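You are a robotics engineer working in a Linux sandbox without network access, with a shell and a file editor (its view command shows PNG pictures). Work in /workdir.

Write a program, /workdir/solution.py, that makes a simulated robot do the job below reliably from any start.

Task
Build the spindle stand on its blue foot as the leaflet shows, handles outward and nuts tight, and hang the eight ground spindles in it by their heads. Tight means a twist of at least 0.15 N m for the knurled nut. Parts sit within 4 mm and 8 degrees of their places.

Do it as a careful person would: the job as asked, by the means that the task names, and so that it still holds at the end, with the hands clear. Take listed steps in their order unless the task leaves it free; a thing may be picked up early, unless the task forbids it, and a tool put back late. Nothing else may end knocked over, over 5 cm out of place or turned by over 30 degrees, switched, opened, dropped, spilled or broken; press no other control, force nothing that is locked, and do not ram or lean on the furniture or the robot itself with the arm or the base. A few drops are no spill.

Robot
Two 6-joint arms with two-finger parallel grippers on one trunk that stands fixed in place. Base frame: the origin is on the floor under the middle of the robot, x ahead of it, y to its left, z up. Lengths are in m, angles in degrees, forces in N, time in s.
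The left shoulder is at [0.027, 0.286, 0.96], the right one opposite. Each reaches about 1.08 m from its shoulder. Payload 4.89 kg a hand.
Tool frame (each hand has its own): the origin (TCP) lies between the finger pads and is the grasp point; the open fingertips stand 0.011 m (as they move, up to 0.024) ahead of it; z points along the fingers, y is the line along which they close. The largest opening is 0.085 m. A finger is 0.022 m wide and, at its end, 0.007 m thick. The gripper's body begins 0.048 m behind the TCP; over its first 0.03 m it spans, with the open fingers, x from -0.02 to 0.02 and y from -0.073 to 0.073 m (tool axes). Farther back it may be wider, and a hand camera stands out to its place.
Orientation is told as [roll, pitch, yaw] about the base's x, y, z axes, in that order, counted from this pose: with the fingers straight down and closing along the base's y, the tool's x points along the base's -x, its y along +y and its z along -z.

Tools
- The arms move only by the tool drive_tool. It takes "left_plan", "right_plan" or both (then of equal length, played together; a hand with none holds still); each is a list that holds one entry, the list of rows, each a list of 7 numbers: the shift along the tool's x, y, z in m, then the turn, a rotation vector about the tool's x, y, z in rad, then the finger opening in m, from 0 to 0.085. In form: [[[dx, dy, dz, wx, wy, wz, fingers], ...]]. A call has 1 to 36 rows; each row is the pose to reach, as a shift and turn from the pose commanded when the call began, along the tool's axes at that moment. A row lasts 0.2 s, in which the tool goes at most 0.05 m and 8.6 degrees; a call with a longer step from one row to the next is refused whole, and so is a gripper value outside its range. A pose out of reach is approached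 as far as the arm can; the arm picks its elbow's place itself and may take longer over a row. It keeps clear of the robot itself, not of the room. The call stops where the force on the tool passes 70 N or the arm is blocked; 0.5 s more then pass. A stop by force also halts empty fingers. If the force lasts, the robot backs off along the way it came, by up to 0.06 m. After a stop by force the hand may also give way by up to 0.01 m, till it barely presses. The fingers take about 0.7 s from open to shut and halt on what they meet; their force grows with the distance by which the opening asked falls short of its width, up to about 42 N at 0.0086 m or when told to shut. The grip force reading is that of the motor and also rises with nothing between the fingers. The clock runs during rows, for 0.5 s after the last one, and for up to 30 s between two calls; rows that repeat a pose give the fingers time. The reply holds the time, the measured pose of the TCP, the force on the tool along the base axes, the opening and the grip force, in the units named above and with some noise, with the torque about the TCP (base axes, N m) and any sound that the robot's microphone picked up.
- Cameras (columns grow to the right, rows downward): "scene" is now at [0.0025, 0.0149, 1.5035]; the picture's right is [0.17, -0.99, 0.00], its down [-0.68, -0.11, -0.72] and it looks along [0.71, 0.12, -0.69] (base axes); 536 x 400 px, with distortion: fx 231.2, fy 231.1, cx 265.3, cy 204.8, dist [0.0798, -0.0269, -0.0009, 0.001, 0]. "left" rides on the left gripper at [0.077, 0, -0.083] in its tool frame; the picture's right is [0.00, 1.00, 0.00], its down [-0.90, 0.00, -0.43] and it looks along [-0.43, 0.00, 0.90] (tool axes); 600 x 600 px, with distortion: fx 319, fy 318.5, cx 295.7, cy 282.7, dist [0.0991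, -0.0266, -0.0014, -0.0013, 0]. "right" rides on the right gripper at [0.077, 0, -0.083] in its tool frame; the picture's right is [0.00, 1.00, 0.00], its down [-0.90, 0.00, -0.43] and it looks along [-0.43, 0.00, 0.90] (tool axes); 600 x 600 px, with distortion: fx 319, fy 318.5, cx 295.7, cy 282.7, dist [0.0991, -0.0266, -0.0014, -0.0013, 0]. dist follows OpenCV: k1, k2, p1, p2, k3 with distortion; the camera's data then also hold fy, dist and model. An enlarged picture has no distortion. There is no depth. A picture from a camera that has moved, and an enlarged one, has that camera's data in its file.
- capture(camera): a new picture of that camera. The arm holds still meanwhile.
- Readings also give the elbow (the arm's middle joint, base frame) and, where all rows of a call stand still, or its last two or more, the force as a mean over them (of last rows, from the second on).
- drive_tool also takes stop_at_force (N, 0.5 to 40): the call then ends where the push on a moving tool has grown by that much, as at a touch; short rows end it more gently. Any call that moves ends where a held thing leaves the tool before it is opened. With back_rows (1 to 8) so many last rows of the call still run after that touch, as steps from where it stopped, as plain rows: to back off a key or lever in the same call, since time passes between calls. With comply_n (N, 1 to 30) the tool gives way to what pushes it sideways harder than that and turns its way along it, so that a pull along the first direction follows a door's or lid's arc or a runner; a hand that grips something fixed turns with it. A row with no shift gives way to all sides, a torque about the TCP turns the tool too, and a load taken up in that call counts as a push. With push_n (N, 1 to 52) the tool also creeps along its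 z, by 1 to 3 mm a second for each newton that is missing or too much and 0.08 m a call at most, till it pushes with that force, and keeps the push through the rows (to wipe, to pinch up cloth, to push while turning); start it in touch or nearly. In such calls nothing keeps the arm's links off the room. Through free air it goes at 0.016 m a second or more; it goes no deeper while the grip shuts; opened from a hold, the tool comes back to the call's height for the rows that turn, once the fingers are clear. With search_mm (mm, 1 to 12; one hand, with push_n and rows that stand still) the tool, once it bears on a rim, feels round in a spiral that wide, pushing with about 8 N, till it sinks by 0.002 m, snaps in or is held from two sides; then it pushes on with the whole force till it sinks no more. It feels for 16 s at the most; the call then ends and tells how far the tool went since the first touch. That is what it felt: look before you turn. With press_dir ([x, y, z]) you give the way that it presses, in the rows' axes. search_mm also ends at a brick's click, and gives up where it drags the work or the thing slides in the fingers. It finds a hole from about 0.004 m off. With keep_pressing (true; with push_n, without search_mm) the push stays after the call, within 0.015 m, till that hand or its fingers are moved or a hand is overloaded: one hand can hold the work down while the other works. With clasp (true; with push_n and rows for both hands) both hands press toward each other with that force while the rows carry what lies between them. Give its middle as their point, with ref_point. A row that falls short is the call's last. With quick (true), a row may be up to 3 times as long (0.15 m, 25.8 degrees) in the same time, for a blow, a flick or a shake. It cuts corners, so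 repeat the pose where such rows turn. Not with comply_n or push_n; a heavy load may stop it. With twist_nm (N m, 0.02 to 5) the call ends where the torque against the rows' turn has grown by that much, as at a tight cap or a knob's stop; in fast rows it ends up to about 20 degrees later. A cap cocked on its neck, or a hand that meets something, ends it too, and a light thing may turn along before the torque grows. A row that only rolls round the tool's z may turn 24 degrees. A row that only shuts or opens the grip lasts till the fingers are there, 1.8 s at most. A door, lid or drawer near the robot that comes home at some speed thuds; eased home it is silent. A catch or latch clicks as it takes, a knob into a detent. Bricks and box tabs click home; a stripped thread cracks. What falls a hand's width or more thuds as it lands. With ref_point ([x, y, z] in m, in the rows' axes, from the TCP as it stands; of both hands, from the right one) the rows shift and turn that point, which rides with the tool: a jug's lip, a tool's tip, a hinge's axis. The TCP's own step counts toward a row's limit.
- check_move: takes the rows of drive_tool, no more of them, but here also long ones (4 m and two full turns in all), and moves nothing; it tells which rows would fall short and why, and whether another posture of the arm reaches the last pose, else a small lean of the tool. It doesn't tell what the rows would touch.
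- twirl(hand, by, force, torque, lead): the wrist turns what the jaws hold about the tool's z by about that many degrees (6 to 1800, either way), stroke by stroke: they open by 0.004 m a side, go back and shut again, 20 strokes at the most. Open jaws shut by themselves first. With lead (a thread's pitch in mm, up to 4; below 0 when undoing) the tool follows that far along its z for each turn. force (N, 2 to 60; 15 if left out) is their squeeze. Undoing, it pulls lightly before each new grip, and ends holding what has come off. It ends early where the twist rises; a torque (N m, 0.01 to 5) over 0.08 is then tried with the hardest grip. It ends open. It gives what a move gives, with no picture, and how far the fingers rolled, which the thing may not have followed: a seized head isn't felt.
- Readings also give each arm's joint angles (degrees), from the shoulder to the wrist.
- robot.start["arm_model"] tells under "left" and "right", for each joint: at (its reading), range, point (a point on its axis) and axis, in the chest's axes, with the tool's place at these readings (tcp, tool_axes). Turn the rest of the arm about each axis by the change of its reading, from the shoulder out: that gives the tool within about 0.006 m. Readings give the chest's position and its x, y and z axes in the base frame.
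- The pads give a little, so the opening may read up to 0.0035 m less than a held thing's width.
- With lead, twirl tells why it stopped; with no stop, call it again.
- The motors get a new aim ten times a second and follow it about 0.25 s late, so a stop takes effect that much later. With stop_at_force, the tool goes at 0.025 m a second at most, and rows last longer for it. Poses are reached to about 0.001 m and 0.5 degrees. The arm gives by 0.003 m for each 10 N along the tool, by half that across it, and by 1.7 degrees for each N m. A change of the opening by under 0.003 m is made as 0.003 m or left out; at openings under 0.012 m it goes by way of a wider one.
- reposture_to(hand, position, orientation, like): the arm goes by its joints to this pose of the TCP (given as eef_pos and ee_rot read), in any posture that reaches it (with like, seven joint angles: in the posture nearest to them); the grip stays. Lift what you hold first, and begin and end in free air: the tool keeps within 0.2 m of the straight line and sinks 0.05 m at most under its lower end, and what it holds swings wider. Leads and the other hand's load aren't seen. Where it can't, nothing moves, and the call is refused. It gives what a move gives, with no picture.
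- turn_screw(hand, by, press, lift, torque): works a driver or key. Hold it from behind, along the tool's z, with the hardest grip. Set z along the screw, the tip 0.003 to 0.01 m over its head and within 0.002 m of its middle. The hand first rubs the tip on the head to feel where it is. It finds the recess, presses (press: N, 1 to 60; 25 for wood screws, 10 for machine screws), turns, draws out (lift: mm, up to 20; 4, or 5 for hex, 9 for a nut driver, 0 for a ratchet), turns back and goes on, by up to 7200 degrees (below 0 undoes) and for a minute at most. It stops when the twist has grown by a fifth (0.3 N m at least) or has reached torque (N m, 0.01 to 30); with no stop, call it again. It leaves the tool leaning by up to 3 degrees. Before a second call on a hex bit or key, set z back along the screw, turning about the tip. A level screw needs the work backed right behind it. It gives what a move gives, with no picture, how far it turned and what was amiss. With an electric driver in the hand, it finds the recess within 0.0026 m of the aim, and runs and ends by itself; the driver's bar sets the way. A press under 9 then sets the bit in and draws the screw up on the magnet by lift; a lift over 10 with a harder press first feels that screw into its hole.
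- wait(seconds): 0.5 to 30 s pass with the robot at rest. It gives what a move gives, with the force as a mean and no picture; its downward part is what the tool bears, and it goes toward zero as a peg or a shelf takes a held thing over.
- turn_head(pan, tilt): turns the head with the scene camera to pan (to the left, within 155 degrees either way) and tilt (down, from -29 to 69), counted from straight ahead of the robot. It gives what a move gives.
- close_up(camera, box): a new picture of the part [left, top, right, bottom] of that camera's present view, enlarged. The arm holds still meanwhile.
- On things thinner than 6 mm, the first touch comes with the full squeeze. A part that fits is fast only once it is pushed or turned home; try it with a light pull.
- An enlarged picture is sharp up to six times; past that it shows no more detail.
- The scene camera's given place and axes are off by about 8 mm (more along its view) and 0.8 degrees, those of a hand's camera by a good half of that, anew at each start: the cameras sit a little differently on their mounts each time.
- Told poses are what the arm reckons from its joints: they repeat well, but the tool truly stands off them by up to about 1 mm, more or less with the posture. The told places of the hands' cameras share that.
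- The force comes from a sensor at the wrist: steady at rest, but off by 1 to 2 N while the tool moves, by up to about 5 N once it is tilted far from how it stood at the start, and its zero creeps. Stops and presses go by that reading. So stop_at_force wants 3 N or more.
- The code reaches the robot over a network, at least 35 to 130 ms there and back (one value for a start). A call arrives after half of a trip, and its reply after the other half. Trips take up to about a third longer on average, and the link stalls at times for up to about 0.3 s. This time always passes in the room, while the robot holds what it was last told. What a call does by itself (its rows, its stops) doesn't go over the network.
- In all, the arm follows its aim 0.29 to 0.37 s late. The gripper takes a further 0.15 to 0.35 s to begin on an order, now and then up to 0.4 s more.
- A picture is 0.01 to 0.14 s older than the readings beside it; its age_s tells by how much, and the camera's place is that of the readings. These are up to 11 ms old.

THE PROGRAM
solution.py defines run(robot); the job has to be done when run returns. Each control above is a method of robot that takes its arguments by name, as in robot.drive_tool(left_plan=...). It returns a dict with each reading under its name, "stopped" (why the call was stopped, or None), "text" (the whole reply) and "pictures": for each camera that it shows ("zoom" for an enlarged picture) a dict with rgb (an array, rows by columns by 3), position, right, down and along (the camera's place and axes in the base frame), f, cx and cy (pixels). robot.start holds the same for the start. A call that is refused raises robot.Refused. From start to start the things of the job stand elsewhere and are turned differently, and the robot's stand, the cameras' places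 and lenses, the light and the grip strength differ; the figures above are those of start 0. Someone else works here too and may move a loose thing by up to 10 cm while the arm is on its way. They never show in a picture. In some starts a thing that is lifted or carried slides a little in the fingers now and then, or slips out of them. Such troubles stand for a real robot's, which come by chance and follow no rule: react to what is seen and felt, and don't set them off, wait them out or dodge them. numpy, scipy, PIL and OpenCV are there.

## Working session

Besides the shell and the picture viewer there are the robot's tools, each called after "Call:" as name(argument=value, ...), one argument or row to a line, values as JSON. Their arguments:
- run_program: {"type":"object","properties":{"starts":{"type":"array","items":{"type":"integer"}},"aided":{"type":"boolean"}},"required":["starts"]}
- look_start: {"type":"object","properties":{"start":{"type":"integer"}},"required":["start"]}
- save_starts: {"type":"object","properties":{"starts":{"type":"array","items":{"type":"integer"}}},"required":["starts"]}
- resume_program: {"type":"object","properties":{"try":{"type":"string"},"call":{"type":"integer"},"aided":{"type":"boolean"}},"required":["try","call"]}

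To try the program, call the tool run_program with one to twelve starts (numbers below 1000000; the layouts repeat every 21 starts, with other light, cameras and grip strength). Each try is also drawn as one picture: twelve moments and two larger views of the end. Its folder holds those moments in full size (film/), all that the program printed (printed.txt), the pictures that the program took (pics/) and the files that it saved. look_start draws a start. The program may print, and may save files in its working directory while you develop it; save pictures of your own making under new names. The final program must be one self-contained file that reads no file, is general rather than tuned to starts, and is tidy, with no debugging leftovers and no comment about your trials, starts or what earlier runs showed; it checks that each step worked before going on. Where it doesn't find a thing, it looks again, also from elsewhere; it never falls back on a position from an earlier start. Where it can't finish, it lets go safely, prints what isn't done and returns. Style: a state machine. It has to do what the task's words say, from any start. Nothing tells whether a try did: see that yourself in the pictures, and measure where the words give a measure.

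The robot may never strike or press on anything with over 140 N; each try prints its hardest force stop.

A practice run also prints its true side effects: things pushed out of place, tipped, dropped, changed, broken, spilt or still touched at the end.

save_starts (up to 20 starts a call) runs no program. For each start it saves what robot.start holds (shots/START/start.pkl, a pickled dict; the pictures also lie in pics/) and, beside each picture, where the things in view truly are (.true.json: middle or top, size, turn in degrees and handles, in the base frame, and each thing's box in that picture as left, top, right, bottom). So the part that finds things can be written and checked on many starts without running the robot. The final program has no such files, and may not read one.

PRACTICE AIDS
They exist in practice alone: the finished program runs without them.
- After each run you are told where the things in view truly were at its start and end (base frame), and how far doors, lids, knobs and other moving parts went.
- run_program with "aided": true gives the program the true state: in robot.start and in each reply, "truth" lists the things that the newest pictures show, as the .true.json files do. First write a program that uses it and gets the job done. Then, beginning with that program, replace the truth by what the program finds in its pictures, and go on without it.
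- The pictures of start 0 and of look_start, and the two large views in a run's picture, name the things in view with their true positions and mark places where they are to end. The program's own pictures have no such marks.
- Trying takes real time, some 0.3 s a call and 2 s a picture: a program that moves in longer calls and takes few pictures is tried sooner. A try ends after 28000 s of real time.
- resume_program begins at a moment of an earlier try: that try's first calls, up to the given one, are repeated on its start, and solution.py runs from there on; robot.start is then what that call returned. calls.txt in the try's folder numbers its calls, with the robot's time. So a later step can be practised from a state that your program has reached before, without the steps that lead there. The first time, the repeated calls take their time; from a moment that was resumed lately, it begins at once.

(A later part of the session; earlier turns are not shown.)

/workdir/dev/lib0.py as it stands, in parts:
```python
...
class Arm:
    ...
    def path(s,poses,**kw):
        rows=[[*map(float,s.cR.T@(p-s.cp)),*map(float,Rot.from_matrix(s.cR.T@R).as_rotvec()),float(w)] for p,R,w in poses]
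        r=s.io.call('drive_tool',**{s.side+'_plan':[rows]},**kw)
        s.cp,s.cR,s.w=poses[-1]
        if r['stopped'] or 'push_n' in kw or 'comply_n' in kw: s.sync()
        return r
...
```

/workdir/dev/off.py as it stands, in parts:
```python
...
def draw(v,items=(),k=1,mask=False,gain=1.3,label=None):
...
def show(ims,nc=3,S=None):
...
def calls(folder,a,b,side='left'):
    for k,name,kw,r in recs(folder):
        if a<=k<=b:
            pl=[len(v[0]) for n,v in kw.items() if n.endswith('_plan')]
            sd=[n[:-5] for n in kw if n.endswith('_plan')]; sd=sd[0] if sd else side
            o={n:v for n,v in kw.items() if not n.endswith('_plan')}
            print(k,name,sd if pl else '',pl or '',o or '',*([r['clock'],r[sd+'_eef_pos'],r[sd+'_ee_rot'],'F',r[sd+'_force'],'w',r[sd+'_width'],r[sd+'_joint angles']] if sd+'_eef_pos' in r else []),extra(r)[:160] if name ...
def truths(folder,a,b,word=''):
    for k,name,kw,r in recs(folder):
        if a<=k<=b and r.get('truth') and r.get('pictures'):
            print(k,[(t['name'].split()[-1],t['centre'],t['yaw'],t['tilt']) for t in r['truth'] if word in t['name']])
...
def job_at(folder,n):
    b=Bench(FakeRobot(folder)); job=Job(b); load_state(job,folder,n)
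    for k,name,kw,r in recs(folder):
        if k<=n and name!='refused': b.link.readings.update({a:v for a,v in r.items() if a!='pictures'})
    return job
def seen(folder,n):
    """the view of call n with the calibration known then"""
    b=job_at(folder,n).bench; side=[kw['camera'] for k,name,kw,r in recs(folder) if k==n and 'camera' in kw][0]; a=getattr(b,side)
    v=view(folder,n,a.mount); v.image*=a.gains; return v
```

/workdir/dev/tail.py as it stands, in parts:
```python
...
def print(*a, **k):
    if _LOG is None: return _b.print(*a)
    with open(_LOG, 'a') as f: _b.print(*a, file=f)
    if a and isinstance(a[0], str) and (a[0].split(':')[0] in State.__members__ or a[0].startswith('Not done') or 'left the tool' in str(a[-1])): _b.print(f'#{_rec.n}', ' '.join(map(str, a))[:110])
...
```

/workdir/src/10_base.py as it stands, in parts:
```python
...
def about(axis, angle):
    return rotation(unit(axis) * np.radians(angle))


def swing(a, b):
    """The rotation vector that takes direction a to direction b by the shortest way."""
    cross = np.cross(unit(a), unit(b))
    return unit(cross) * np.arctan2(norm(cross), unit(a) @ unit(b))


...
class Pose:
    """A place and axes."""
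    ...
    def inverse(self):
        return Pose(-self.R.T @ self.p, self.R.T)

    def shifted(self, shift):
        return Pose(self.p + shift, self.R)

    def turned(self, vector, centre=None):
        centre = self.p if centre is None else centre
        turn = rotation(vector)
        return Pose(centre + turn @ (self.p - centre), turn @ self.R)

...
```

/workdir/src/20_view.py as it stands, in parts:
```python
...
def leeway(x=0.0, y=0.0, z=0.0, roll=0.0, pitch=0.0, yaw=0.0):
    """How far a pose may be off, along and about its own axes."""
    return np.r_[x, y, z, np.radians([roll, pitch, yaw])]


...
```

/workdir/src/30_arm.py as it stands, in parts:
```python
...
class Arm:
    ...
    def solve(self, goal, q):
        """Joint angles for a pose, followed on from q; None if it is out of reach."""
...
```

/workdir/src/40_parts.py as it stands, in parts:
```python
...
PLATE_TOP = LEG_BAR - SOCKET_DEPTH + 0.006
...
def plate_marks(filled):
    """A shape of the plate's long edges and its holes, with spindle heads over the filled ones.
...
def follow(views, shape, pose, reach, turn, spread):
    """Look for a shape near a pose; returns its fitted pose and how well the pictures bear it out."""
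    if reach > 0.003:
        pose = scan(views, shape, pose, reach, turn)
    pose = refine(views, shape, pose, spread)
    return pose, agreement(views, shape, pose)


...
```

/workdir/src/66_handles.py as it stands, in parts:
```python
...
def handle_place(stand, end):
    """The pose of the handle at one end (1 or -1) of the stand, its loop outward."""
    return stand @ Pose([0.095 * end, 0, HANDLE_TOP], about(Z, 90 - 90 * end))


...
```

Call:
run_program(
  starts=[3,4,5,6,7,8,9,10],
  aided=true,
)

```text
start 3: the program ran to its end; ended at 1251 s after 769 calls; force stops 0; side effects: none; picture: runs/023_start3/film.png
truly, at the start (base frame, m): stand foot middle [0.75, 0.158, 0.757], turned 154.0 degrees; hole plate middle [0.885, 0.483, 0.775], turned -92.0 degrees; lifting handle middle [0.71, 0.598, 0.754], turned 57.0 degrees; lifting handle middle [0.735, 0.383, 0.754], turned 123.0 degrees; stand leg middle [0.715, -0.04, 0.83], turned -90.0 degrees; stand leg middle [0.715, -0.1, 0.83], turned -90.0 degrees; stand leg middle [0.715, -0.16, 0.83], turned -90.0 degrees; stand leg middle [0.715, -0.22, 0.83], turned -90.0 degrees; ground spindle middle [0.835, -0.018, 0.772], turned -90.0 degrees; ground spindle middle [0.835, -0.05, 0.772], turned -90.0 degrees; ground spindle middle [0.835, -0.082, 0.772], turned -90.0 degrees; ground spindle middle [0.835, -0.114, 0.772], turned -90.0 degrees; ground spindle middle [0.835, -0.146, 0.772], turned -90.0 degrees; ground spindle middle [0.835, -0.178, 0.772], turned -90.0 degrees; ground spindle middle [0.835, -0.21, 0.772], turned -90.0 degrees; ground spindle middle [0.835, -0.242, 0.772], turned -90.0 degrees
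truly, at the end (base frame, m): stand foot middle [0.713, 0.173, 0.757], turned 90.0 degrees; hole plate middle [0.712, 0.173, 0.877], turned -90.0 degrees; lifting handle middle [0.712, 0.062, 0.884], turned -90.0 degrees; lifting handle middle [0.712, 0.284, 0.884], turned 91.0 degrees; stand leg middle [0.763, 0.268, 0.824], turned -1.0 degrees; stand leg middle [0.663, 0.268, 0.824], turned -1.0 degrees; stand leg middle [0.663, 0.079, 0.824], turned -91.0 degrees; ground spindle middle [0.735, 0.228, 0.836], turned 3.0 degrees; ground spindle middle [0.734, 0.192, 0.836], turned 1.0 degrees; ground spindle middle [0.735, 0.155, 0.836], turned 3.0 degrees; ground spindle middle [0.735, 0.119, 0.836], turned 0.0 degrees; ground spindle middle [0.691, 0.227, 0.836], turned 1.0 degrees; ground spindle middle [0.69, 0.192, 0.836], turned 0.0 degrees; ground spindle middle [0.691, 0.155, 0.836], turned 2.0 degrees; ground spindle middle [0.691, 0.12, 0.836], turned 2.0 degrees; knurled nut middle [0.763, 0.268, 0.902], turned -158.0 degrees
#674 INSPECT: a part is not in its place
#707 FETCH_HANDLE: no handle was found
#722 FETCH_LEG: no leg was found
#737 FETCH_LEG: no leg was found
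#752 FETCH_LEG: no leg was found
#767 FETCH_LEG: no leg was found
#767 Not done: 4 x leg, 1 x plate, 2 x handle, 2 x nut, 4 x spindle

start 4: the program ran to its end; ended at 516 s after 282 calls; force stops 0; side effects: none; picture: runs/023_start4/film.png
truly, at the start (base frame, m): stand foot middle [0.828, 0.169, 0.757], turned 28.0 degrees; hole plate middle [0.957, 0.514, 0.775], turned -89.0 degrees; lifting handle middle [0.777, 0.53, 0.754], turned -90.0 degrees; lifting handle middle [0.804, 0.44, 0.754], turned -89.0 degrees; stand leg middle [0.779, -0.046, 0.83], turned -98.0 degrees; stand leg middle [0.77, -0.105, 0.83], turned -98.0 degrees; stand leg middle [0.761, -0.165, 0.83], turned -98.0 degrees; stand leg middle [0.752, -0.224, 0.83], turned -98.0 degrees; ground spindle middle [0.9, -0.042, 0.772], turned -98.0 degrees; ground spindle middle [0.896, -0.073, 0.772], turned -98.0 degrees; ground spindle middle [0.891, -0.105, 0.772], turned -98.0 degrees; ground spindle middle [0.886, -0.137, 0.772], turned -98.0 degrees; ground spindle middle [0.882, -0.168, 0.772], turned -98.0 degrees; ground spindle middle [0.877, -0.2, 0.772], turned -98.0 degrees; ground spindle middle [0.872, -0.232, 0.772], turned -98.0 degrees; ground spindle middle [0.868, -0.263, 0.772], turned -98.0 degrees
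truly, at the end (base frame, m): stand foot middle [0.741, 0.19, 0.757], turned 90.0 degrees; hole plate middle [0.741, 0.189, 0.877], turned -90.0 degrees; lifting handle middle [0.76, 0.444, 0.754], turned -90.0 degrees; lifting handle middle [0.741, 0.079, 0.884], turned -91.0 degrees; stand leg middle [0.692, 0.285, 0.824], turned 0.0 degrees; stand leg middle [0.691, 0.095, 0.824], turned -90.0 degrees; ground spindle middle [0.901, -0.042, 0.772], turned -98.0 degrees; ground spindle middle [0.896, -0.073, 0.772], turned -98.0 degrees; ground spindle middle [0.891, -0.105, 0.772], turned -98.0 degrees; ground spindle middle [0.886, -0.137, 0.772], turned -98.0 degrees; ground spindle middle [0.882, -0.168, 0.772], turned -98.0 degrees; ground spindle middle [0.877, -0.2, 0.772], turned -98.0 degrees; ground spindle middle [0.872, -0.232, 0.772], turned -98.0 degrees; ground spindle middle [0.868, -0.263, 0.772], turned -98.0 degrees; knurled nut middle [0.704, 0.01, 0.758], turned -158.0 degrees; knurled nut middle [0.724, -0.101, 0.758], turned -19.0 degrees
#243 SEAT_HANDLE: the left arm cannot reach its goal
#251 SEAT_HANDLE: the left arm cannot reach its goal
#257 SEAT_HANDLE: the left arm cannot reach its goal
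#263 SEAT_HANDLE: the left arm cannot reach its goal
#269 SEAT_HANDLE: the left arm cannot reach its goal
#275 SEAT_HANDLE: the left arm cannot reach its goal
#275 Not done: 1 x handle, 4 x nut, 8 x spindle

start 5: the program ran to its end; ended at 1312 s after 824 calls; force stops 0; side effects: none; picture: runs/023_start5/film.png
truly, at the start (base frame, m): stand foot middle [0.824, 0.244, 0.757], turned 16.0 degrees; hole plate middle [0.894, 0.516, 0.775], turned -94.0 degrees; lifting handle middle [0.667, 0.63, 0.753], turned -6.0 degrees; lifting handle middle [0.787, 0.509, 0.754], turned 177.0 degrees; stand leg middle [0.765, 0.01, 0.83], turned -90.0 degrees; stand leg middle [0.765, -0.05, 0.83], turned -90.0 degrees; stand leg middle [0.765, -0.11, 0.83], turned -90.0 degrees; stand leg middle [0.765, -0.17, 0.83], turned -90.0 degrees; ground spindle middle [0.885, 0.032, 0.772], turned -90.0 degrees; ground spindle middle [0.885, 0.0, 0.772], turned -90.0 degrees; ground spindle middle [0.885, -0.032, 0.772], turned -90.0 degrees; ground spindle middle [0.885, -0.064, 0.772], turned -90.0 degrees; ground spindle middle [0.885, -0.096, 0.772], turned -90.0 degrees; ground spindle middle [0.885, -0.128, 0.772], turned -90.0 degrees; ground spindle middle [0.885, -0.16, 0.772], turned -90.0 degrees; ground spindle middle [0.885, -0.192, 0.772], turned -90.0 degrees
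truly, at the end (base frame, m): stand foot middle [0.741, 0.225, 0.757], turned 89.0 degrees; hole plate middle [0.741, 0.225, 0.877], turned -91.0 degrees; lifting handle middle [0.74, 0.114, 0.884], turned -91.0 degrees; lifting handle middle [0.743, 0.336, 0.884], turned 89.0 degrees; stand leg middle [0.792, 0.319, 0.824], turned -1.0 degrees; stand leg middle [0.692, 0.32, 0.824], turned -1.0 degrees; stand leg middle [0.69, 0.13, 0.824], turned -92.0 degrees; ground spindle middle [0.765, 0.279, 0.836], turned 2.0 degrees; ground spindle middle [0.764, 0.243, 0.836], turned 0.0 degrees; ground spindle middle [0.763, 0.208, 0.836], turned 4.0 degrees; ground spindle middle [0.763, 0.171, 0.836], turned 1.0 degrees; ground spindle middle [0.721, 0.279, 0.836], turned -11.0 degrees; ground spindle middle [0.719, 0.244, 0.836], turned -6.0 degrees; ground spindle middle [0.719, 0.207, 0.836], turned -6.0 degrees; ground spindle middle [0.719, 0.172, 0.836], turned -5.0 degrees; knurled nut middle [0.792, 0.319, 0.902], turned -146.0 degrees
#356 FETCH_NUT: the nut is no longer where it was
#748 INSPECT: a part is not in its place
#762 FETCH_LEG: no leg was found
#777 FETCH_LEG: no leg was found
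#792 FETCH_LEG: no leg was found
#807 FETCH_LEG: no leg was found
#822 FETCH_LEG: no leg was found
#822 Not done: 3 x leg, 1 x plate, 2 x handle, 2 x spindle

start 6: the program ran to its end; ended at 553 s after 303 calls; force stops 0; side effects: none; picture: runs/023_start6/film.png
truly, at the start (base frame, m): stand foot middle [0.696, 0.176, 0.757], turned 176.0 degrees; hole plate middle [0.787, 0.529, 0.775], turned -88.0 degrees; lifting handle middle [0.675, 0.611, 0.754], turned 36.0 degrees; lifting handle middle [0.637, 0.37, 0.752], turned 7.0 degrees; stand leg middle [0.709, 0.005, 0.83], turned -92.0 degrees; stand leg middle [0.708, -0.055, 0.83], turned -92.0 degrees; stand leg middle [0.706, -0.115, 0.83], turned -92.0 degrees; stand leg middle [0.704, -0.175, 0.83], turned -92.0 degrees; ground spindle middle [0.83, 0.024, 0.772], turned -92.0 degrees; ground spindle middle [0.829, -0.008, 0.772], turned -92.0 degrees; ground spindle middle [0.828, -0.04, 0.772], turned -92.0 degrees; ground spindle middle [0.827, -0.072, 0.772], turned -92.0 degrees; ground spindle middle [0.826, -0.104, 0.772], turned -92.0 degrees; ground spindle middle [0.826, -0.136, 0.772], turned -92.0 degrees; ground spindle middle [0.825, -0.168, 0.772], turned -92.0 degrees; ground spindle middle [0.824, -0.2, 0.772], turned -92.0 degrees
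truly, at the end (base frame, m): stand foot middle [0.707, 0.197, 0.757], turned 90.0 degrees; hole plate middle [0.708, 0.197, 0.877], turned -89.0 degrees; lifting handle middle [0.709, 0.087, 0.884], turned -89.0 degrees; lifting handle middle [0.744, 0.47, 0.772], turned -2.0 degrees; stand leg middle [0.656, 0.292, 0.824], turned 0.0 degrees; stand leg middle [0.658, 0.102, 0.824], turned -90.0 degrees; ground spindle middle [0.829, 0.024, 0.772], turned -92.0 degrees; ground spindle middle [0.829, -0.008, 0.772], turned -92.0 degrees; ground spindle middle [0.828, -0.04, 0.772], turned -92.0 degrees; ground spindle middle [0.827, -0.072, 0.772], turned -92.0 degrees; ground spindle middle [0.826, -0.104, 0.772], turned -92.0 degrees; ground spindle middle [0.825, -0.136, 0.772], turned -92.0 degrees; ground spindle middle [0.824, -0.168, 0.772], turned -92.0 degrees; ground spindle middle [0.823, -0.2, 0.772], turned -92.0 degrees; knurled nut middle [0.612, -0.007, 0.758], turned -78.0 degrees; knurled nut middle [0.637, -0.053, 0.758], turned -92.0 degrees
#265 SEAT_HANDLE: the left arm cannot reach its goal
#273 SEAT_HANDLE: the left arm cannot reach its goal
#279 SEAT_HANDLE: the left arm cannot reach its goal
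#285 SEAT_HANDLE: the left arm cannot reach its goal
#291 SEAT_HANDLE: the left arm cannot reach its goal
#297 SEAT_HANDLE: the left arm cannot reach its goal
#297 Not done: 1 x handle, 4 x nut, 8 x spindle

start 7: the program ran to its end; ended at 541 s after 329 calls; force stops 0; side effects: none; picture: runs/023_start7/film.png
truly, at the start (base frame, m): stand foot middle [0.878, 0.189, 0.757], turned -93.0 degrees; hole plate middle [0.9, 0.506, 0.775], turned -95.0 degrees; lifting handle middle [0.738, 0.618, 0.754], turned 49.0 degrees; lifting handle middle [0.727, 0.38, 0.754], turned -16.0 degrees; stand leg middle [0.759, -0.032, 0.83], turned -83.0 degrees; stand leg middle [0.766, -0.091, 0.83], turned -83.0 degrees; stand leg middle [0.773, -0.151, 0.83], turned -83.0 degrees; stand leg middle [0.78, -0.21, 0.83], turned -83.0 degrees; ground spindle middle [0.875, 0.004, 0.772], turned -83.0 degrees; ground spindle middle [0.879, -0.027, 0.772], turned -83.0 degrees; ground spindle middle [0.883, -0.059, 0.772], turned -83.0 degrees; ground spindle middle [0.887, -0.091, 0.772], turned -83.0 degrees; ground spindle middle [0.89, -0.123, 0.772], turned -83.0 degrees; ground spindle middle [0.894, -0.155, 0.772], turned -83.0 degrees; ground spindle middle [0.898, -0.186, 0.772], turned -83.0 degrees; ground spindle middle [0.902, -0.218, 0.772], turned -83.0 degrees
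truly, at the end (base frame, m): stand foot middle [0.748, 0.161, 0.757], turned -89.0 degrees; hole plate middle [0.748, 0.158, 0.892], turned -89.0 degrees; lifting handle middle [0.751, 0.049, 0.883], turned -89.0 degrees; lifting handle middle [0.779, 0.445, 0.754], turned -15.0 degrees; stand leg middle [0.795, 0.258, 0.824], turned 1.0 degrees; stand leg middle [0.8, 0.067, 0.824], turned 1.0 degrees; stand leg middle [0.695, 0.255, 0.824], turned 1.0 degrees; stand leg middle [0.7, 0.064, 0.824], turned -89.0 degrees; ground spindle middle [0.874, 0.004, 0.772], turned -83.0 degrees; ground spindle middle [0.878, -0.028, 0.772], turned -83.0 degrees; ground spindle middle [0.882, -0.059, 0.772], turned -83.0 degrees; ground spindle middle [0.886, -0.091, 0.772], turned -83.0 degrees; ground spindle middle [0.889, -0.123, 0.772], turned -83.0 degrees; ground spindle middle [0.893, -0.155, 0.772], turned -83.0 degrees; ground spindle middle [0.897, -0.186, 0.772], turned -83.0 degrees; ground spindle middle [0.901, -0.218, 0.772], turned -83.0 degrees
#253 FETCH_HANDLE: the fingers met something
#280 SEAT_HANDLE: the left arm cannot reach its goal
#291 RECOVER: the stand was not found
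#301 RECOVER: the stand was not found
#311 RECOVER: the stand was not found
#321 RECOVER: the stand was not found
#321 Not done: 1 x handle, 4 x nut, 8 x spindle

start 8: the program ran to its end; ended at 479 s after 277 calls; force stops 0; side effects: none; picture: runs/023_start8/film.png
truly, at the start (base frame, m): stand foot middle [0.832, 0.227, 0.757], turned -160.0 degrees; hole plate middle [0.9, 0.572, 0.775], turned -86.0 degrees; lifting handle middle [0.716, 0.672, 0.754], turned 88.0 degrees; lifting handle middle [0.75, 0.491, 0.754], turned -86.0 degrees; stand leg middle [0.765, 0.01, 0.83], turned -90.0 degrees; stand leg middle [0.765, -0.05, 0.83], turned -90.0 degrees; stand leg middle [0.765, -0.11, 0.83], turned -90.0 degrees; stand leg middle [0.765, -0.17, 0.83], turned -90.0 degrees; ground spindle middle [0.885, 0.032, 0.772], turned -90.0 degrees; ground spindle middle [0.885, 0.0, 0.772], turned -90.0 degrees; ground spindle middle [0.885, -0.032, 0.772], turned -90.0 degrees; ground spindle middle [0.885, -0.064, 0.772], turned -90.0 degrees; ground spindle middle [0.885, -0.096, 0.772], turned -90.0 degrees; ground spindle middle [0.885, -0.128, 0.772], turned -90.0 degrees; ground spindle middle [0.885, -0.16, 0.772], turned -90.0 degrees; ground spindle middle [0.885, -0.192, 0.772], turned -90.0 degrees
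truly, at the end (base frame, m): stand foot middle [0.742, 0.238, 0.757], turned -91.0 degrees; hole plate middle [0.741, 0.238, 0.877], turned -91.0 degrees; lifting handle middle [0.74, 0.128, 0.884], turned -91.0 degrees; lifting handle middle [0.764, 0.493, 0.754], turned -86.0 degrees; stand leg middle [0.791, 0.143, 0.824], turned -1.0 degrees; stand leg middle [0.692, 0.334, 0.824], turned -1.0 degrees; stand leg middle [0.691, 0.144, 0.824], turned -91.0 degrees; ground spindle middle [0.885, 0.032, 0.772], turned -90.0 degrees; ground spindle middle [0.885, 0.0, 0.772], turned -90.0 degrees; ground spindle middle [0.885, -0.032, 0.772], turned -90.0 degrees; ground spindle middle [0.885, -0.064, 0.772], turned -90.0 degrees; ground spindle middle [0.885, -0.096, 0.772], turned -90.0 degrees; ground spindle middle [0.885, -0.128, 0.772], turned -90.0 degrees; ground spindle middle [0.885, -0.16, 0.772], turned -90.0 degrees; ground spindle middle [0.885, -0.192, 0.772], turned -90.0 degrees; knurled nut middle [0.652, 0.06, 0.75], turned 123.0 degrees
#238 SEAT_HANDLE: the left arm cannot reach its goal
#246 SEAT_HANDLE: the left arm cannot reach its goal
#252 SEAT_HANDLE: the left arm cannot reach its goal
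#258 SEAT_HANDLE: the left arm cannot reach its goal
#264 SEAT_HANDLE: the left arm cannot reach its goal
#270 SEAT_HANDLE: the left arm cannot reach its goal
#270 Not done: 1 x handle, 4 x nut, 8 x spindle

start 9: the program ran to its end; ended at 507 s after 289 calls; force stops 0; side effects: none; picture: runs/023_start9/film.png
truly, at the start (base frame, m): stand foot middle [0.744, 0.143, 0.757], turned 6.0 degrees; hole plate middle [0.85, 0.442, 0.775], turned -86.0 degrees; lifting handle middle [0.699, 0.466, 0.754], turned 76.0 degrees; lifting handle middle [0.7, 0.361, 0.754], turned -86.0 degrees; stand leg middle [0.727, -0.079, 0.83], turned -82.0 degrees; stand leg middle [0.735, -0.138, 0.83], turned -82.0 degrees; stand leg middle [0.744, -0.197, 0.83], turned -82.0 degrees; stand leg middle [0.752, -0.257, 0.83], turned -82.0 degrees; ground spindle middle [0.843, -0.04, 0.772], turned -82.0 degrees; ground spindle middle [0.847, -0.071, 0.772], turned -82.0 degrees; ground spindle middle [0.852, -0.103, 0.772], turned -82.0 degrees; ground spindle middle [0.856, -0.135, 0.772], turned -82.0 degrees; ground spindle middle [0.861, -0.166, 0.772], turned -82.0 degrees; ground spindle middle [0.865, -0.198, 0.772], turned -82.0 degrees; ground spindle middle [0.87, -0.23, 0.772], turned -82.0 degrees; ground spindle middle [0.874, -0.261, 0.772], turned -82.0 degrees
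truly, at the end (base frame, m): stand foot middle [0.737, 0.136, 0.757], turned 89.0 degrees; hole plate middle [0.736, 0.135, 0.877], turned -91.0 degrees; lifting handle middle [0.734, 0.025, 0.884], turned -91.0 degrees; lifting handle middle [0.758, 0.388, 0.768], turned -87.0 degrees; stand leg middle [0.788, 0.23, 0.824], turned -1.0 degrees; stand leg middle [0.785, 0.04, 0.824], turned -1.0 degrees; stand leg middle [0.688, 0.231, 0.824], turned -1.0 degrees; stand leg middle [0.685, 0.042, 0.824], turned -91.0 degrees; ground spindle middle [0.842, -0.04, 0.772], turned -82.0 degrees; ground spindle middle [0.846, -0.071, 0.772], turned -82.0 degrees; ground spindle middle [0.851, -0.103, 0.772], turned -82.0 degrees; ground spindle middle [0.855, -0.135, 0.772], turned -82.0 degrees; ground spindle middle [0.86, -0.166, 0.772], turned -82.0 degrees; ground spindle middle [0.865, -0.198, 0.772], turned -82.0 degrees; ground spindle middle [0.869, -0.23, 0.772], turned -82.0 degrees; ground spindle middle [0.874, -0.261, 0.772], turned -82.0 degrees
#251 SEAT_HANDLE: the left arm cannot reach its goal
#258 SEAT_HANDLE: the left arm cannot reach its goal
#264 SEAT_HANDLE: the left arm cannot reach its goal
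#270 SEAT_HANDLE: the left arm cannot reach its goal
#276 SEAT_HANDLE: the left arm cannot reach its goal
#282 SEAT_HANDLE: the left arm cannot reach its goal
#282 Not done: 1 x handle, 4 x nut, 8 x spindle

start 10: the program ran to its end; ended at 493 s after 288 calls; force stops 0; side effects: none; picture: runs/023_start10/film.png
truly, at the start (base frame, m): stand foot middle [0.755, 0.131, 0.757], turned -87.0 degrees; hole plate middle [0.824, 0.461, 0.775], turned -88.0 degrees; lifting handle middle [0.614, 0.505, 0.754], turned 143.0 degrees; lifting handle middle [0.671, 0.351, 0.754], turned -82.0 degrees; stand leg middle [0.663, -0.093, 0.83], turned -93.0 degrees; stand leg middle [0.659, -0.153, 0.83], turned -93.0 degrees; stand leg middle [0.656, -0.213, 0.83], turned -93.0 degrees; stand leg middle [0.653, -0.273, 0.83], turned -93.0 degrees; ground spindle middle [0.784, -0.077, 0.772], turned -93.0 degrees; ground spindle middle [0.782, -0.109, 0.772], turned -93.0 degrees; ground spindle middle [0.78, -0.141, 0.772], turned -93.0 degrees; ground spindle middle [0.779, -0.173, 0.772], turned -93.0 degrees; ground spindle middle [0.777, -0.205, 0.772], turned -93.0 degrees; ground spindle middle [0.775, -0.237, 0.772], turned -93.0 degrees; ground spindle middle [0.774, -0.269, 0.772], turned -93.0 degrees; ground spindle middle [0.772, -0.301, 0.772], turned -93.0 degrees
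truly, at the end (base frame, m): stand foot middle [0.662, 0.136, 0.757], turned -90.0 degrees; hole plate middle [0.662, 0.136, 0.877], turned -90.0 degrees; lifting handle middle [0.661, 0.026, 0.884], turned -90.0 degrees; lifting handle middle [0.687, 0.389, 0.754], turned -82.0 degrees; stand leg middle [0.612, 0.231, 0.824], turned 0.0 degrees; stand leg middle [0.612, 0.041, 0.824], turned -90.0 degrees; ground spindle middle [0.783, -0.077, 0.772], turned -93.0 degrees; ground spindle middle [0.782, -0.109, 0.772], turned -93.0 degrees; ground spindle middle [0.78, -0.141, 0.772], turned -93.0 degrees; ground spindle middle [0.778, -0.173, 0.772], turned -93.0 degrees; ground spindle middle [0.777, -0.205, 0.772], turned -93.0 degrees; ground spindle middle [0.775, -0.237, 0.772], turned -93.0 degrees; ground spindle middle [0.774, -0.269, 0.772], turned -93.0 degrees; ground spindle middle [0.772, -0.301, 0.772], turned -93.0 degrees; knurled nut middle [0.593, -0.049, 0.758], turned -110.0 degrees; knurled nut middle [0.546, -0.121, 0.751], turned 87.0 degrees
#251 SEAT_HANDLE: the left arm cannot reach its goal
#258 SEAT_HANDLE: the left arm cannot reach its goal
#264 SEAT_HANDLE: the left arm cannot reach its goal
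#270 SEAT_HANDLE: the left arm cannot reach its goal
#276 SEAT_HANDLE: the left arm cannot reach its goal
#282 SEAT_HANDLE: the left arm cannot reach its goal
#282 Not done: 1 x handle, 4 x nut, 8 x spindle
```

```bash
cd /workdir; cut -c1-200 pics/ps.txt; python3 - <<'E'
import sys; sys.path.insert(0,'/workdir/dev')
from off import *
for F,n in (('023_start4',243),('023_start6',265),('023_start7',280),('023_start8',238),('023_start9',251),('023_start10',251)):
    j=job_at(F,n); a=j.bench.left; g=handle_place(j.bench.stand,-1).shifted(0.029*Z)@j.held.inverse()
    start=a.tool0.turned(swing(a.tool0.R[:,2],g.R[:,2])); q=a.solve(Pose(g.p,start.R),a.q0); q=a.solve(g,q)
    print(F,g.p,np.degrees(q),np.degrees(a.joints),np.degrees(a.easy[5]))
print(np.degrees(a.limits))
E
tail -5 runs/023_start3/log.txt; grep -A28 "INSPECT t" runs/023_start3/log.txt | head -60
```

```text
USER       PID %CPU %MEM    VSZ   RSS TTY      STAT START   TIME COMMAND
root         1  0.2  0.5  76108 21808 ?        S<Ll 05:35   0:37 /process_api --firecracker-init --addr 0.0.0.0:2024 --max-ws-buffer-size 32768 --block-local-connections --log-vsock-port 5002 --contro
agent      434  0.0  0.1   6140  5212 ?        Ss   05:35   0:00 bash /dev/fd/3
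               total        used        free      shared  buff/cache   available
Mem:            3984         871        2860          13         478        3113
Swap:              0           0           0
023_start4 [0.7443 0.2848 0.9344] [  0.0164  31.3574  80.5696 111.8383  89.788  179.7136] [-21.1  43.8  80.2 123.4  88.5 -21.3] [-169.  169.]
023_start6 [0.7055 0.2918 0.933 ] [  -0.5211   26.3182   88.7205  115.1913   89.9969 -179.3671] [ -5.7  26.4 114.9 144.5  97.4  81.3] [-169.  169.]
023_start7 [0.7451 0.2677 0.9343] [   0.6664   34.0428   75.0114  104.0455   87.6022 -178.1857] [ -3.   36.2  97.6 136.3 104.4  71.2] [-169.  169.]
023_start8 [0.7413 0.3336 0.9341] [ -3.9461  29.9792  82.8238 112.8341  90.2496 175.5177] [-18.8  39.5  88.6 128.   89.3 -15.1] [-169.  169.]
023_start9 [0.7364 0.2301 0.9349] [  4.6228  31.9365  79.5141 111.4476  89.8077 183.3156] [ -8.8  34.   98.9 132.7  88.7  -5.4] [-169.  169.]
023_start10 [0.6585 0.2301 0.9339] [   5.0632   22.529    94.2914  116.8623   89.5203 -174.4312] [ -7.9  30.9 104.5 135.1  89.5   0.3] [-169.  169.]
[[-170.  170.]
 [ -95.  112.]
 [   2.  164.]
 [ -66.  273.]
 [-170.  170.]
 [-175.  175.]]
#767 legs [ 0.7004 -0.1325  0.7487] 0.8626 0.1883 [0.39, 0.26, 0.17, 0.07]
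FETCH_LEG: no leg was found
== #767 GIVE_UP t=1246 real=1475 cpu=50
Not done: 4 x leg, 1 x plate, 2 x handle, 2 x nut, 4 x spindle
== #767 FINISH t=1246 real=1475 cpu=50
== #665 INSPECT t=1130 real=1344 cpu=31
#670 stand by yellow 0.8096 [0.7121 0.1745 0.8787] -89.9011 0.6417
#672   sits handle_shape [ 0.1079 -0.026  -0.0183] 0.225
#672 nut on stud [0.0894 0.0444 0.4609] 0.3733
#672 nut on stud [ 0.0281  0.3821 -1.1946] 0.6711
#672   sits head_face [-0.0309  0.009  -0.1765] 0.25
#672   sits head_face [-0.0176  0.0118 -0.1146] 0.175
#672   sits head_face [ 0.0443 -0.0908 -0.1459] 0.375
#672   sits head_face [ 0.0114  0.0885 -0.1637] 0.275
#674   sits handle_shape [ 0.0209 -0.156   0.289 ] 0.525
#674 nut on stud [ 0.2682 -0.2991  4.325 ] 0.8684
#674 nut on stud [ 0.3833 -0.7682  9.4296] 0.9474
#674   sits head_face [ 0.0984 -0.2745 -0.3372] 0.9
#674   sits head_face [-0.3332 -0.3012 -1.2928] 0.95
#674   sits head_face [ 0.2358 -0.5061 -0.6635] 0.85
#674   sits head_face [ 0.067  -0.1525 -1.4734] 0.95
#674 review [0, 1, 2, 3] True [-1] [np.int64(3), np.int64(0), np.int64(2)] [np.int64(0), np.int64(1), np.int64(4), np.int64(5)]
INSPECT: a part is not in its place
== #674 RECOVER t=1141 real=1355 cpu=31
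#676 stand by yellow 0.8122 [0.712  0.1715 0.8787] -89.4412 0.4083
#678   sits handle_shape [0.0038 0.055  0.2815] 0.3125
#678 nut on stud [0.12   0.1542 0.1737] 0.3158
#678 nut on stud [-0.27    0.1997  2.253 ] 0.3816
#678   sits head_face [-0.0348  0.0244 -0.164 ] 0.275
#678   sits head_face [-0.0138 -0.0122 -0.1062] 0.25
#678   sits head_face [-0.0212 -0.0733 -0.2443] 0.45
#678   sits head_face [-0.0244  0.1243 -0.1975] 0.325
#680   sits handle_shape [ 0.1721 -0.4015 -0.1601] 0.4875
#680 nut on stud [ 0.2913 -0.8853  6.3059] 0.8026
```

```bash
cd /workdir; python3 - <<'E'
import sys; sys.path.insert(0,'/workdir/dev')
from off import *
F='023_start3'; b=job_at(F,665).bench; print(b.stand.p,b.stand.yaw)
calls(F,666,674)
st=Pose([0.7121,0.1745,0.8787-PLATE_TOP],about(Z,-89.9)); ims=[]
for n in (670,672,674):
    v=seen(F,n); pl=st@Pose(PLATE_TOP*Z); sh=plate_marks(range(8))
    here,s=follow([v],sh,pl,0.005,0,leeway(0.002,0.002)); print(here.p-pl.p,s)
    ims.append(draw(v,[(sh,here)],k=1))
show(ims,3,600)
E
```

```text
[0.7121 0.1746 0.7727] -89.74028171839043
666 check_move right [17]  every row is in reach
667 drive_tool right [17]  1134.9 [0.4786, -0.4193, 1.08] [0.2, 0.0, -0.3] F [0.4, 0.4, -0.9] w 0.0304 [-18.6, -12.4, 0.0, 110.2, 97.6, 89.9, -18.4] 
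668 check_move left [7]  every row is in reach
669 drive_tool left [7]  1137.1 [0.7197, 0.171, 1.0724] [0.0, 0.0, -20.6] F [0.1, -0.2, -0.1] w 0.0853 [9.7, 28.2, 0.0, 64.7, 93.0, 90.0, -10.8] 
670 capture   {'camera': 'left'} 
671 drive_tool left [5]  1139.2 [0.7408, 0.1018, 1.0102] [0.1, 0.2, -24.9] F [-0.2, -0.1, 0.1] w 0.0853 [14.8, 36.2, 0.0, 61.1, 97.2, 90.1, -10.1] 
672 close_up   {'camera': 'left', 'box': [97, 1, 434, 338]} 
673 drive_tool left [5]  1141.2 [0.7418, 0.2263, 1.0111] [0.0, 0.1, -16.0] F [-0.3, 0.1, -0.1] w 0.0853 [5.0, 29.9, 0.0, 71.1, 100.9, 90.0, -11.1] 
674 close_up   {'camera': 'left', 'box': [127, 4, 446, 324]} 
[-0. -0.  0.] 0.6416666666666667
[-0.0003 -0.0026  0.    ] 0.5061728395061729
[-0.      0.0004  0.    ] 0.8556701030927835
```

View /workdir/pics/m.png

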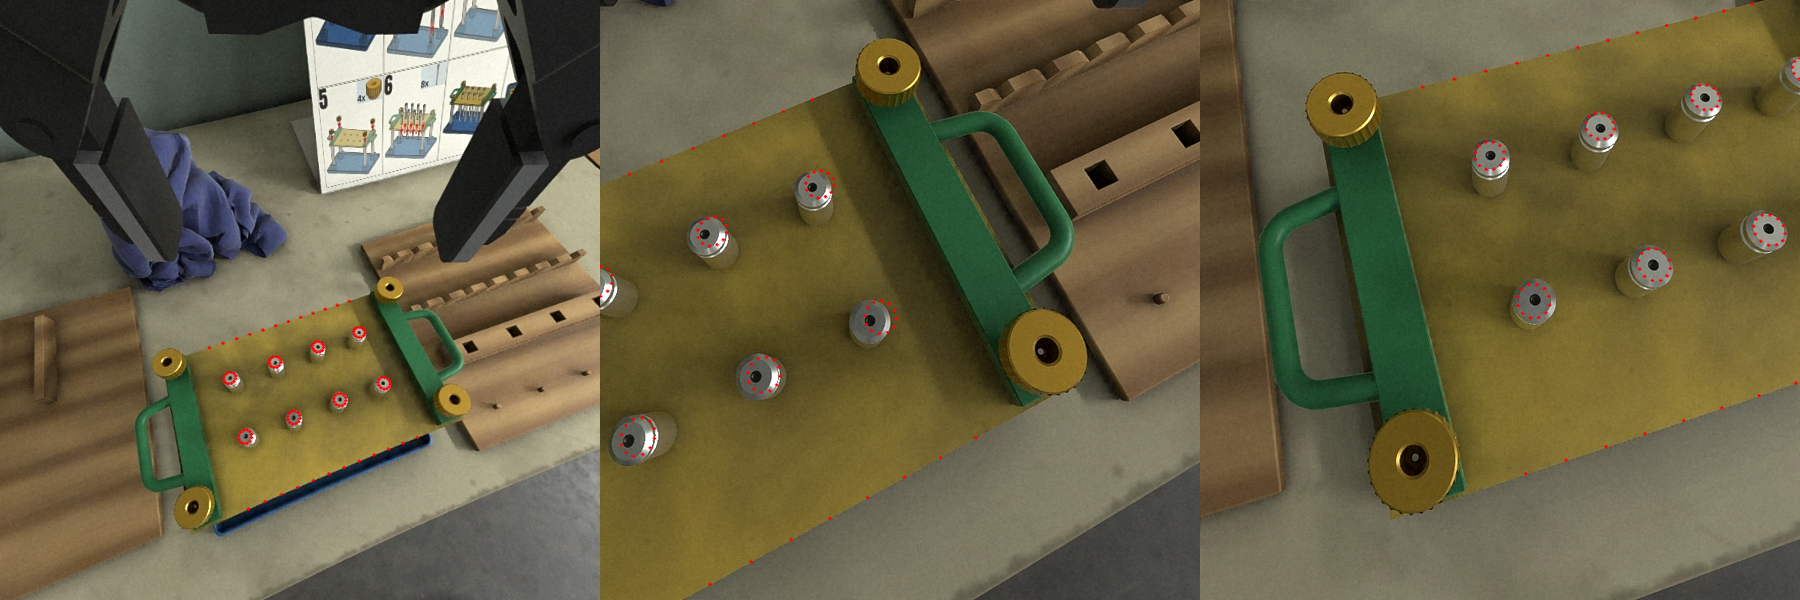

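```bash
cd /workdir; for s in 3 4 5 6 7 8 9 10; do echo "--- $s"; grep "leg in hand" runs/023_start$s/log.txt | awk '{printf "%s/%.1f/%.2f ", $5,$6,$7}'; echo; grep -E "plate in hand|handle in hand|offered|spindle in hand" runs/023_start$s/log.txt | cut -c1-110 | head -8; done; grep -B12 -A12 "no longer" runs/023_start5/log.txt | cut -c1-170 | grep -v guess
```

```text
--- 3
-1.0/0.1/0.56 -2.0/0.2/0.68 -2.0/0.3/0.44 -2.0/0.1/0.62 -2.0/0.1/0.91 0.0/0.3/1.00 0.0/0.4/1.00 -1.0/0.5/1.00 
#174 plate in hand [-3.0732 -0.4119 -2.7137] 0.6025 0.6247 0.6989 0.0042
#176 plate in hand [-0.1821 -0.174   0.981 ] 0.1532 0.1512 0.7273 0.0005
#202 handle in hand [-0.6788  1.8073 -0.6479] 0.7732 0.9143
#229 handle in hand [-1.0923  2.2145  1.2529] 0.9232 0.8286
#388 offered [1.005  0.2625 0.3564] 0.95
#399 spindle in hand [-0.589   1.0733 -1.0292] 1.0 tip [ 0.9244 -0.8077  0.0004] 1.0
#426 offered [0.815  0.3648 0.3994] 0.975
#437 spindle in hand [-0.6848  1.1385 -1.0482] 1.0 tip [ 0.9239 -1.4047  0.0035] 1.0
--- 4
-2.0/0.1/0.53 -2.0/0.3/0.71 -2.0/0.6/0.71 -2.0/0.2/0.71 -2.0/0.6/0.82 -1.0/0.6/1.00 -2.0/0.5/0.74 0.0/0.4/1.00 
#194 plate in hand [-0.6707  1.2652 -0.6425] 0.0409 0.31 0.7386 0.0015
#199 plate in hand [-0.5443 -0.2435 -0.4851] 0.0175 0.4414 0.7386 0.0006
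#223 handle in hand [-0.7285 -0.0449  1.5974] 0.7491 0.8955
--- 5
0.0/0.3/0.71 1.0/0.5/0.71 1.0/0.4/0.71 1.0/0.1/0.71 0.0/0.5/0.91 0.0/0.1/1.00 0.0/0.2/0.97 0.0/0.3/1.00 
#201 plate in hand [-1.9015 -0.7489 -1.8611] -0.269 0.3614 0.6477 0.0025
#206 plate in hand [ 0.1156  0.6455 -0.2053] 0.2588 0.2206 0.608 0.001
#211 plate in hand [-0.3752  0.9687 -0.4802] 0.2509 0.3368 0.7841 0.0014
#213 plate in hand [-0.0116 -0.0238 -1.0701] 0.2541 0.321 0.7557 0.0005
#237 handle in hand [-0.9424 -1.8352  0.724 ] 0.4544 0.9118
#262 handle in hand [-1.5695 -1.0612  0.5847] 0.3626 0.7463
#475 offered [-0.9697  3.6881 -0.4111] 0.925
#483 spindle in hand [-0.0736 -0.6696 -0.4137] 1.0 tip [ 1.9107  0.061  -0.0068] 1.0
--- 6
2.0/0.1/0.68 1.0/0.4/0.71 0.0/0.3/0.74 0.0/0.5/0.82 1.0/0.1/0.97 0.0/0.2/1.00 -1.0/0.4/0.91 0.0/0.3/1.00 
#192 plate in hand [ 1.3381 -0.3238 -0.3971] 0.2311 0.3076 0.8864 0.0018
#197 plate in hand [ 0.5106  0.2159 -0.6327] 0.205 0.3218 0.8409 0.0009
#240 handle in hand [-0.9275 -0.8822  0.8585] 0.7896 0.8529
--- 7
1.0/0.3/0.44 1.0/0.3/0.71 0.0/0.1/0.68 0.0/0.5/0.71 2.0/0.1/0.94 0.0/0.3/1.00 0.0/0.7/1.00 0.0/0.3/1.00 
#192 plate in hand [-2.7176 -1.3681 -1.379 ] -0.1251 0.3586 0.892 0.0033
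#197 plate in hand [-0.0448  0.4794 -0.233 ] -0.1104 0.2363 0.892 0.0006
#222 handle in hand [-4.6771  0.4134 -0.3435] 1.0763 0.8551
--- 8
1.0/0.3/0.71 1.0/0.3/0.71 0.0/0.3/0.35 0.0/0.8/0.71 0.0/0.2/0.91 0.0/0.2/1.00 -1.0/0.6/1.00 0.0/0.1/1.00 
#184 plate in hand [-1.536  -0.0688 -0.9331] -0.0458 0.3101 0.7273 0.0016
#189 plate in hand [ 0.6657  0.7777 -0.7737] -0.0455 0.4928 0.7784 0.0011
#191 plate in hand [-0.0173 -0.5196 -1.3363] -0.0452 0.4736 0.7955 0.0006
#217 handle in hand [-2.6753  1.7212  0.1412] 0.2032 0.9701
--- 9
2.0/0.2/0.71 1.0/0.4/0.71 0.0/0.2/0.53 1.0/0.1/0.71 0.0/0.3/0.97 0.0/0.6/1.00 -1.0/0.5/1.00 0.0/0.1/1.00 
#194 plate in hand [-3.1537 -1.1134 -3.1379] -0.2839 0.4684 0.8523 0.0039
#199 plate in hand [-0.6467 -0.0153  0.6932] 0.1885 0.0438 0.858 0.001
#225 handle in hand [-3.441   0.5696  0.2314] 0.305 0.8971
--- 10
1.0/0.5/0.62 1.0/0.2/0.71 2.0/0.3/0.68 1.0/0.1/0.74 3.0/0.4/0.68 0.0/0.3/1.00 -1.0/0.6/0.91 -1.0/0.6/1.00 
#191 plate in hand [-0.935  1.203 -0.61 ] 0.0433 0.2291 0.858 0.0016
#193 plate in hand [ 0.2845  0.5204 -0.4883] 0.0319 0.2024 0.7955 0.0006
#220 handle in hand [-0.4535 -0.8405 -0.9411] 0.9134 0.8824
#225 handle in hand [-1.9244 -0.1484 -0.8003] 0.2831 0.6912
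== #337 FIND_NUT t=553 real=659 cpu=24
#342 rack by block [-0.0307  0.2899  0.    ] 0.0295 0.7188
#342 nuts [array([ 0.7163, -0.0979,  0.7566]), array([ 0.6503, -0.1999,  0.7566])]
#351 nut [ 0.7151 -0.0986  0.7592] [-0.0315 -0.0352  0.9989] 2.709 0.8285
== #351 FETCH_NUT t=574 real=679 cpu=25
#356 nut close [ 4.1201 -4.9913  0.    ] 0.0704
FETCH_NUT: the nut is no longer where it was
== #356 RECOVER t=585 real=689 cpu=25
#360 stand by yellow 0.8892 [0.7381 0.2244 0.8786] -90.5562 0.925
#362   sits handle_shape [ 0.0069 -0.1406  1.1735] 0.6375
#362 nut on stud [-0.0441 -0.5436  4.9836] 0.9605
#362 nut on stud [-0.1677 -0.0649  3.3411] 0.3421
#362   sits head_face [0. 0. 0.] 0.0
#362   sits head_face [-0.03   -0.0032 -0.147 ] 0.075
#362   sits head_face [0. 0. 0.] 0.0
#362   sits head_face [-0.0728 -0.0675 -0.144 ] 0.35
#364   sits handle_shape [ 0.0029 -0.0116  0.7433] 0.6625
#364 nut on stud [ 0.3011 -0.2489  4.6888] 0.8684
#364 nut on stud [-0.1224 -0.1803 -0.1789] 0.3421
```

```bash
cd /workdir; python3 - <<'E'
import sys; sys.path.insert(0,'/workdir/dev')
from off import *
calls('023_start7',246,256)
truths('023_start7',228,282,'handle'); truths('023_start7',228,282,'plate')
print(); truths('023_start5',340,366,'nut')
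E
grep -E -A22 "== #2[34][0-9] FETCH_HANDLE" runs/023_start7/log.txt | cut -c1-150
```

```text
246 drive_tool left [3]  416.1 [0.7086, 0.3793, 0.7991] [-0.2, -8.1, 73.8] F [-1.5, 11.6, 24.2] w 0.0291 [-5.5, 35.6, 0.0, 98.5, 137.3, 97.4, 68.1] 
247 drive_tool left [3] {'stop_at_force': 6} 417.2 [0.7091, 0.38, 0.7962] [-0.5, -6.9, 73.7] F [0.7, -0.1, 0.8] w 0.0291 [-6.0, 35.7, 0.0, 98.6, 137.5, 96.2, 67.5] stopped in row 1 (left hand): the force on the tool changed by as much as was asked; the commanded pose now lies on the row's line, as far along as the tool got
248 drive_tool left [2]  418.4 [0.7096, 0.379, 0.8013] [-0.4, -7.7, 73.8] F [1.0, -0.8, 0.3] w 0.0291 [-5.6, 35.4, 0.0, 98.4, 137.0, 97.0, 68.0] 
249 drive_tool left [3] {'stop_at_force': 6} 419.6 [0.7096, 0.3805, 0.7966] [-0.5, -7.3, 73.8] F [-0.1, 1.6, -0.2] w 0.0291 [-5.9, 35.7, 0.0, 98.6, 137.5, 96.6, 67.7] stopped in row 2 (left hand): the force on the tool changed by as much as was asked; the commanded pose now lies on the row's line, as far along as the tool got
250 drive_tool left [2]  420.8 [0.7087, 0.3791, 0.801] [-0.4, -7.7, 73.8] F [0.2, 0.0, 0.1] w 0.0291 [-5.6, 35.3, 0.0, 98.6, 137.1, 97.0, 68.0] 
251 drive_tool left [3] {'stop_at_force': 6} 421.9 [0.7088, 0.3795, 0.7994] [-0.4, -7.5, 73.8] F [-0.6, -0.2, 0.6] w 0.0291 [-5.8, 35.4, 0.0, 98.6, 137.3, 96.8, 67.8] stopped in row 1 (left hand): the force on the tool changed by as much as was asked; the commanded pose now lies on the row's line, as far along as the tool got
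252 drive_tool left [2]  423.1 [0.7081, 0.3783, 0.8036] [-0.4, -7.7, 73.8] F [1.1, -0.1, -0.1] w 0.0291 [-5.6, 35.0, 0.0, 98.6, 136.8, 97.0, 68.0] 
253 drive_tool left [3]  424.4 [0.7079, 0.3748, 0.8274] [-0.4, -7.8, 73.8] F [0.9, -1.6, -0.7] w 0.0291 [-5.2, 32.8, 0.0, 97.8, 133.8, 97.1, 68.4] 
254 drive_tool left [9] {'stop_at_force': 20} 432.4 [0.7076, 0.3745, 1.0077] [-0.4, -7.8, 73.8] F [0.3, -1.7, -0.6] w 0.0291 [-5.2, 21.1, 0.0, 86.0, 110.2, 97.1, 68.4] 
255 check_move left [17]  every row is in reach
256 drive_tool left [17]  436.7 [0.7499, 0.1715, 1.0729] [0.0, -0.2, -19.6] F [0.6, -0.4, -0.4] w 0.0851 [9.3, 32.5, 0.0, 58.1, 90.8, 89.9, -10.4] 
228 [('handle', [0.747, 0.063, 0.884], -89.0, 0), ('handle', [0.727, 0.38, 0.754], -16.0, 9)]
233 [('handle', [0.747, 0.063, 0.884], -89.0, 0), ('handle', [0.727, 0.38, 0.754], -16.0, 9)]
236 [('handle', [0.747, 0.063, 0.884], -89.0, 0), ('handle', [0.727, 0.38, 0.754], -16.0, 9)]
239 [('handle', [0.747, 0.063, 0.884], -89.0, 0), ('handle', [0.727, 0.38, 0.754], -16.0, 9)]
242 [('handle', [0.748, 0.059, 0.885], -89.0, 0), ('handle', [0.727, 0.38, 0.754], -16.0, 9)]
257 [('handle', [0.747, 0.062, 0.884], -89.0, 0), ('handle', [0.727, 0.38, 0.754], -16.0, 9)]
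259 [('handle', [0.747, 0.062, 0.884], -89.0, 0), ('handle', [0.727, 0.38, 0.754], -16.0, 9)]
261 [('handle', [0.747, 0.062, 0.884], -89.0, 0), ('handle', [0.727, 0.38, 0.754], -16.0, 9)]
264 [('handle', [0.747, 0.062, 0.884], -89.0, 0), ('handle', [0.727, 0.38, 0.754], -16.0, 9)]
267 [('handle', [0.747, 0.062, 0.884], -89.0, 0), ('handle', [0.727, 0.38, 0.754], -16.0, 9)]
270 [('handle', [0.747, 0.062, 0.884], -89.0, 0), ('handle', [0.727, 0.38, 0.754], -16.0, 9)]
273 [('handle', [0.748, 0.059, 0.885], -89.0, 0), ('handle', [0.727, 0.38, 0.754], -16.0, 9)]
228 [('plate', [0.745, 0.173, 0.877], -90.0, 0)]
233 [('plate', [0.745, 0.173, 0.877], -90.0, 0)]
236 [('plate', [0.745, 0.173, 0.877], -90.0, 0)]
239 [('plate', [0.745, 0.173, 0.877], -90.0, 0)]
242 [('plate', [0.746, 0.17, 0.877], -89.0, 0)]
257 [('plate', [0.746, 0.172, 0.877], -89.0, 0)]
259 [('plate', [0.746, 0.172, 0.877], -89.0, 0)]
261 [('plate', [0.746, 0.172, 0.877], -89.0, 0)]
264 [('plate', [0.746, 0.172, 0.877], -89.0, 0)]
267 [('plate', [0.746, 0.172, 0.877], -89.0, 0)]
270 [('plate', [0.746, 0.172, 0.877], -89.0, 0)]
273 [('plate', [0.746, 0.17, 0.877], -89.0, 0)]

342 []
345 []
348 []
351 []
356 []
360 []
362 []
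364 []
```

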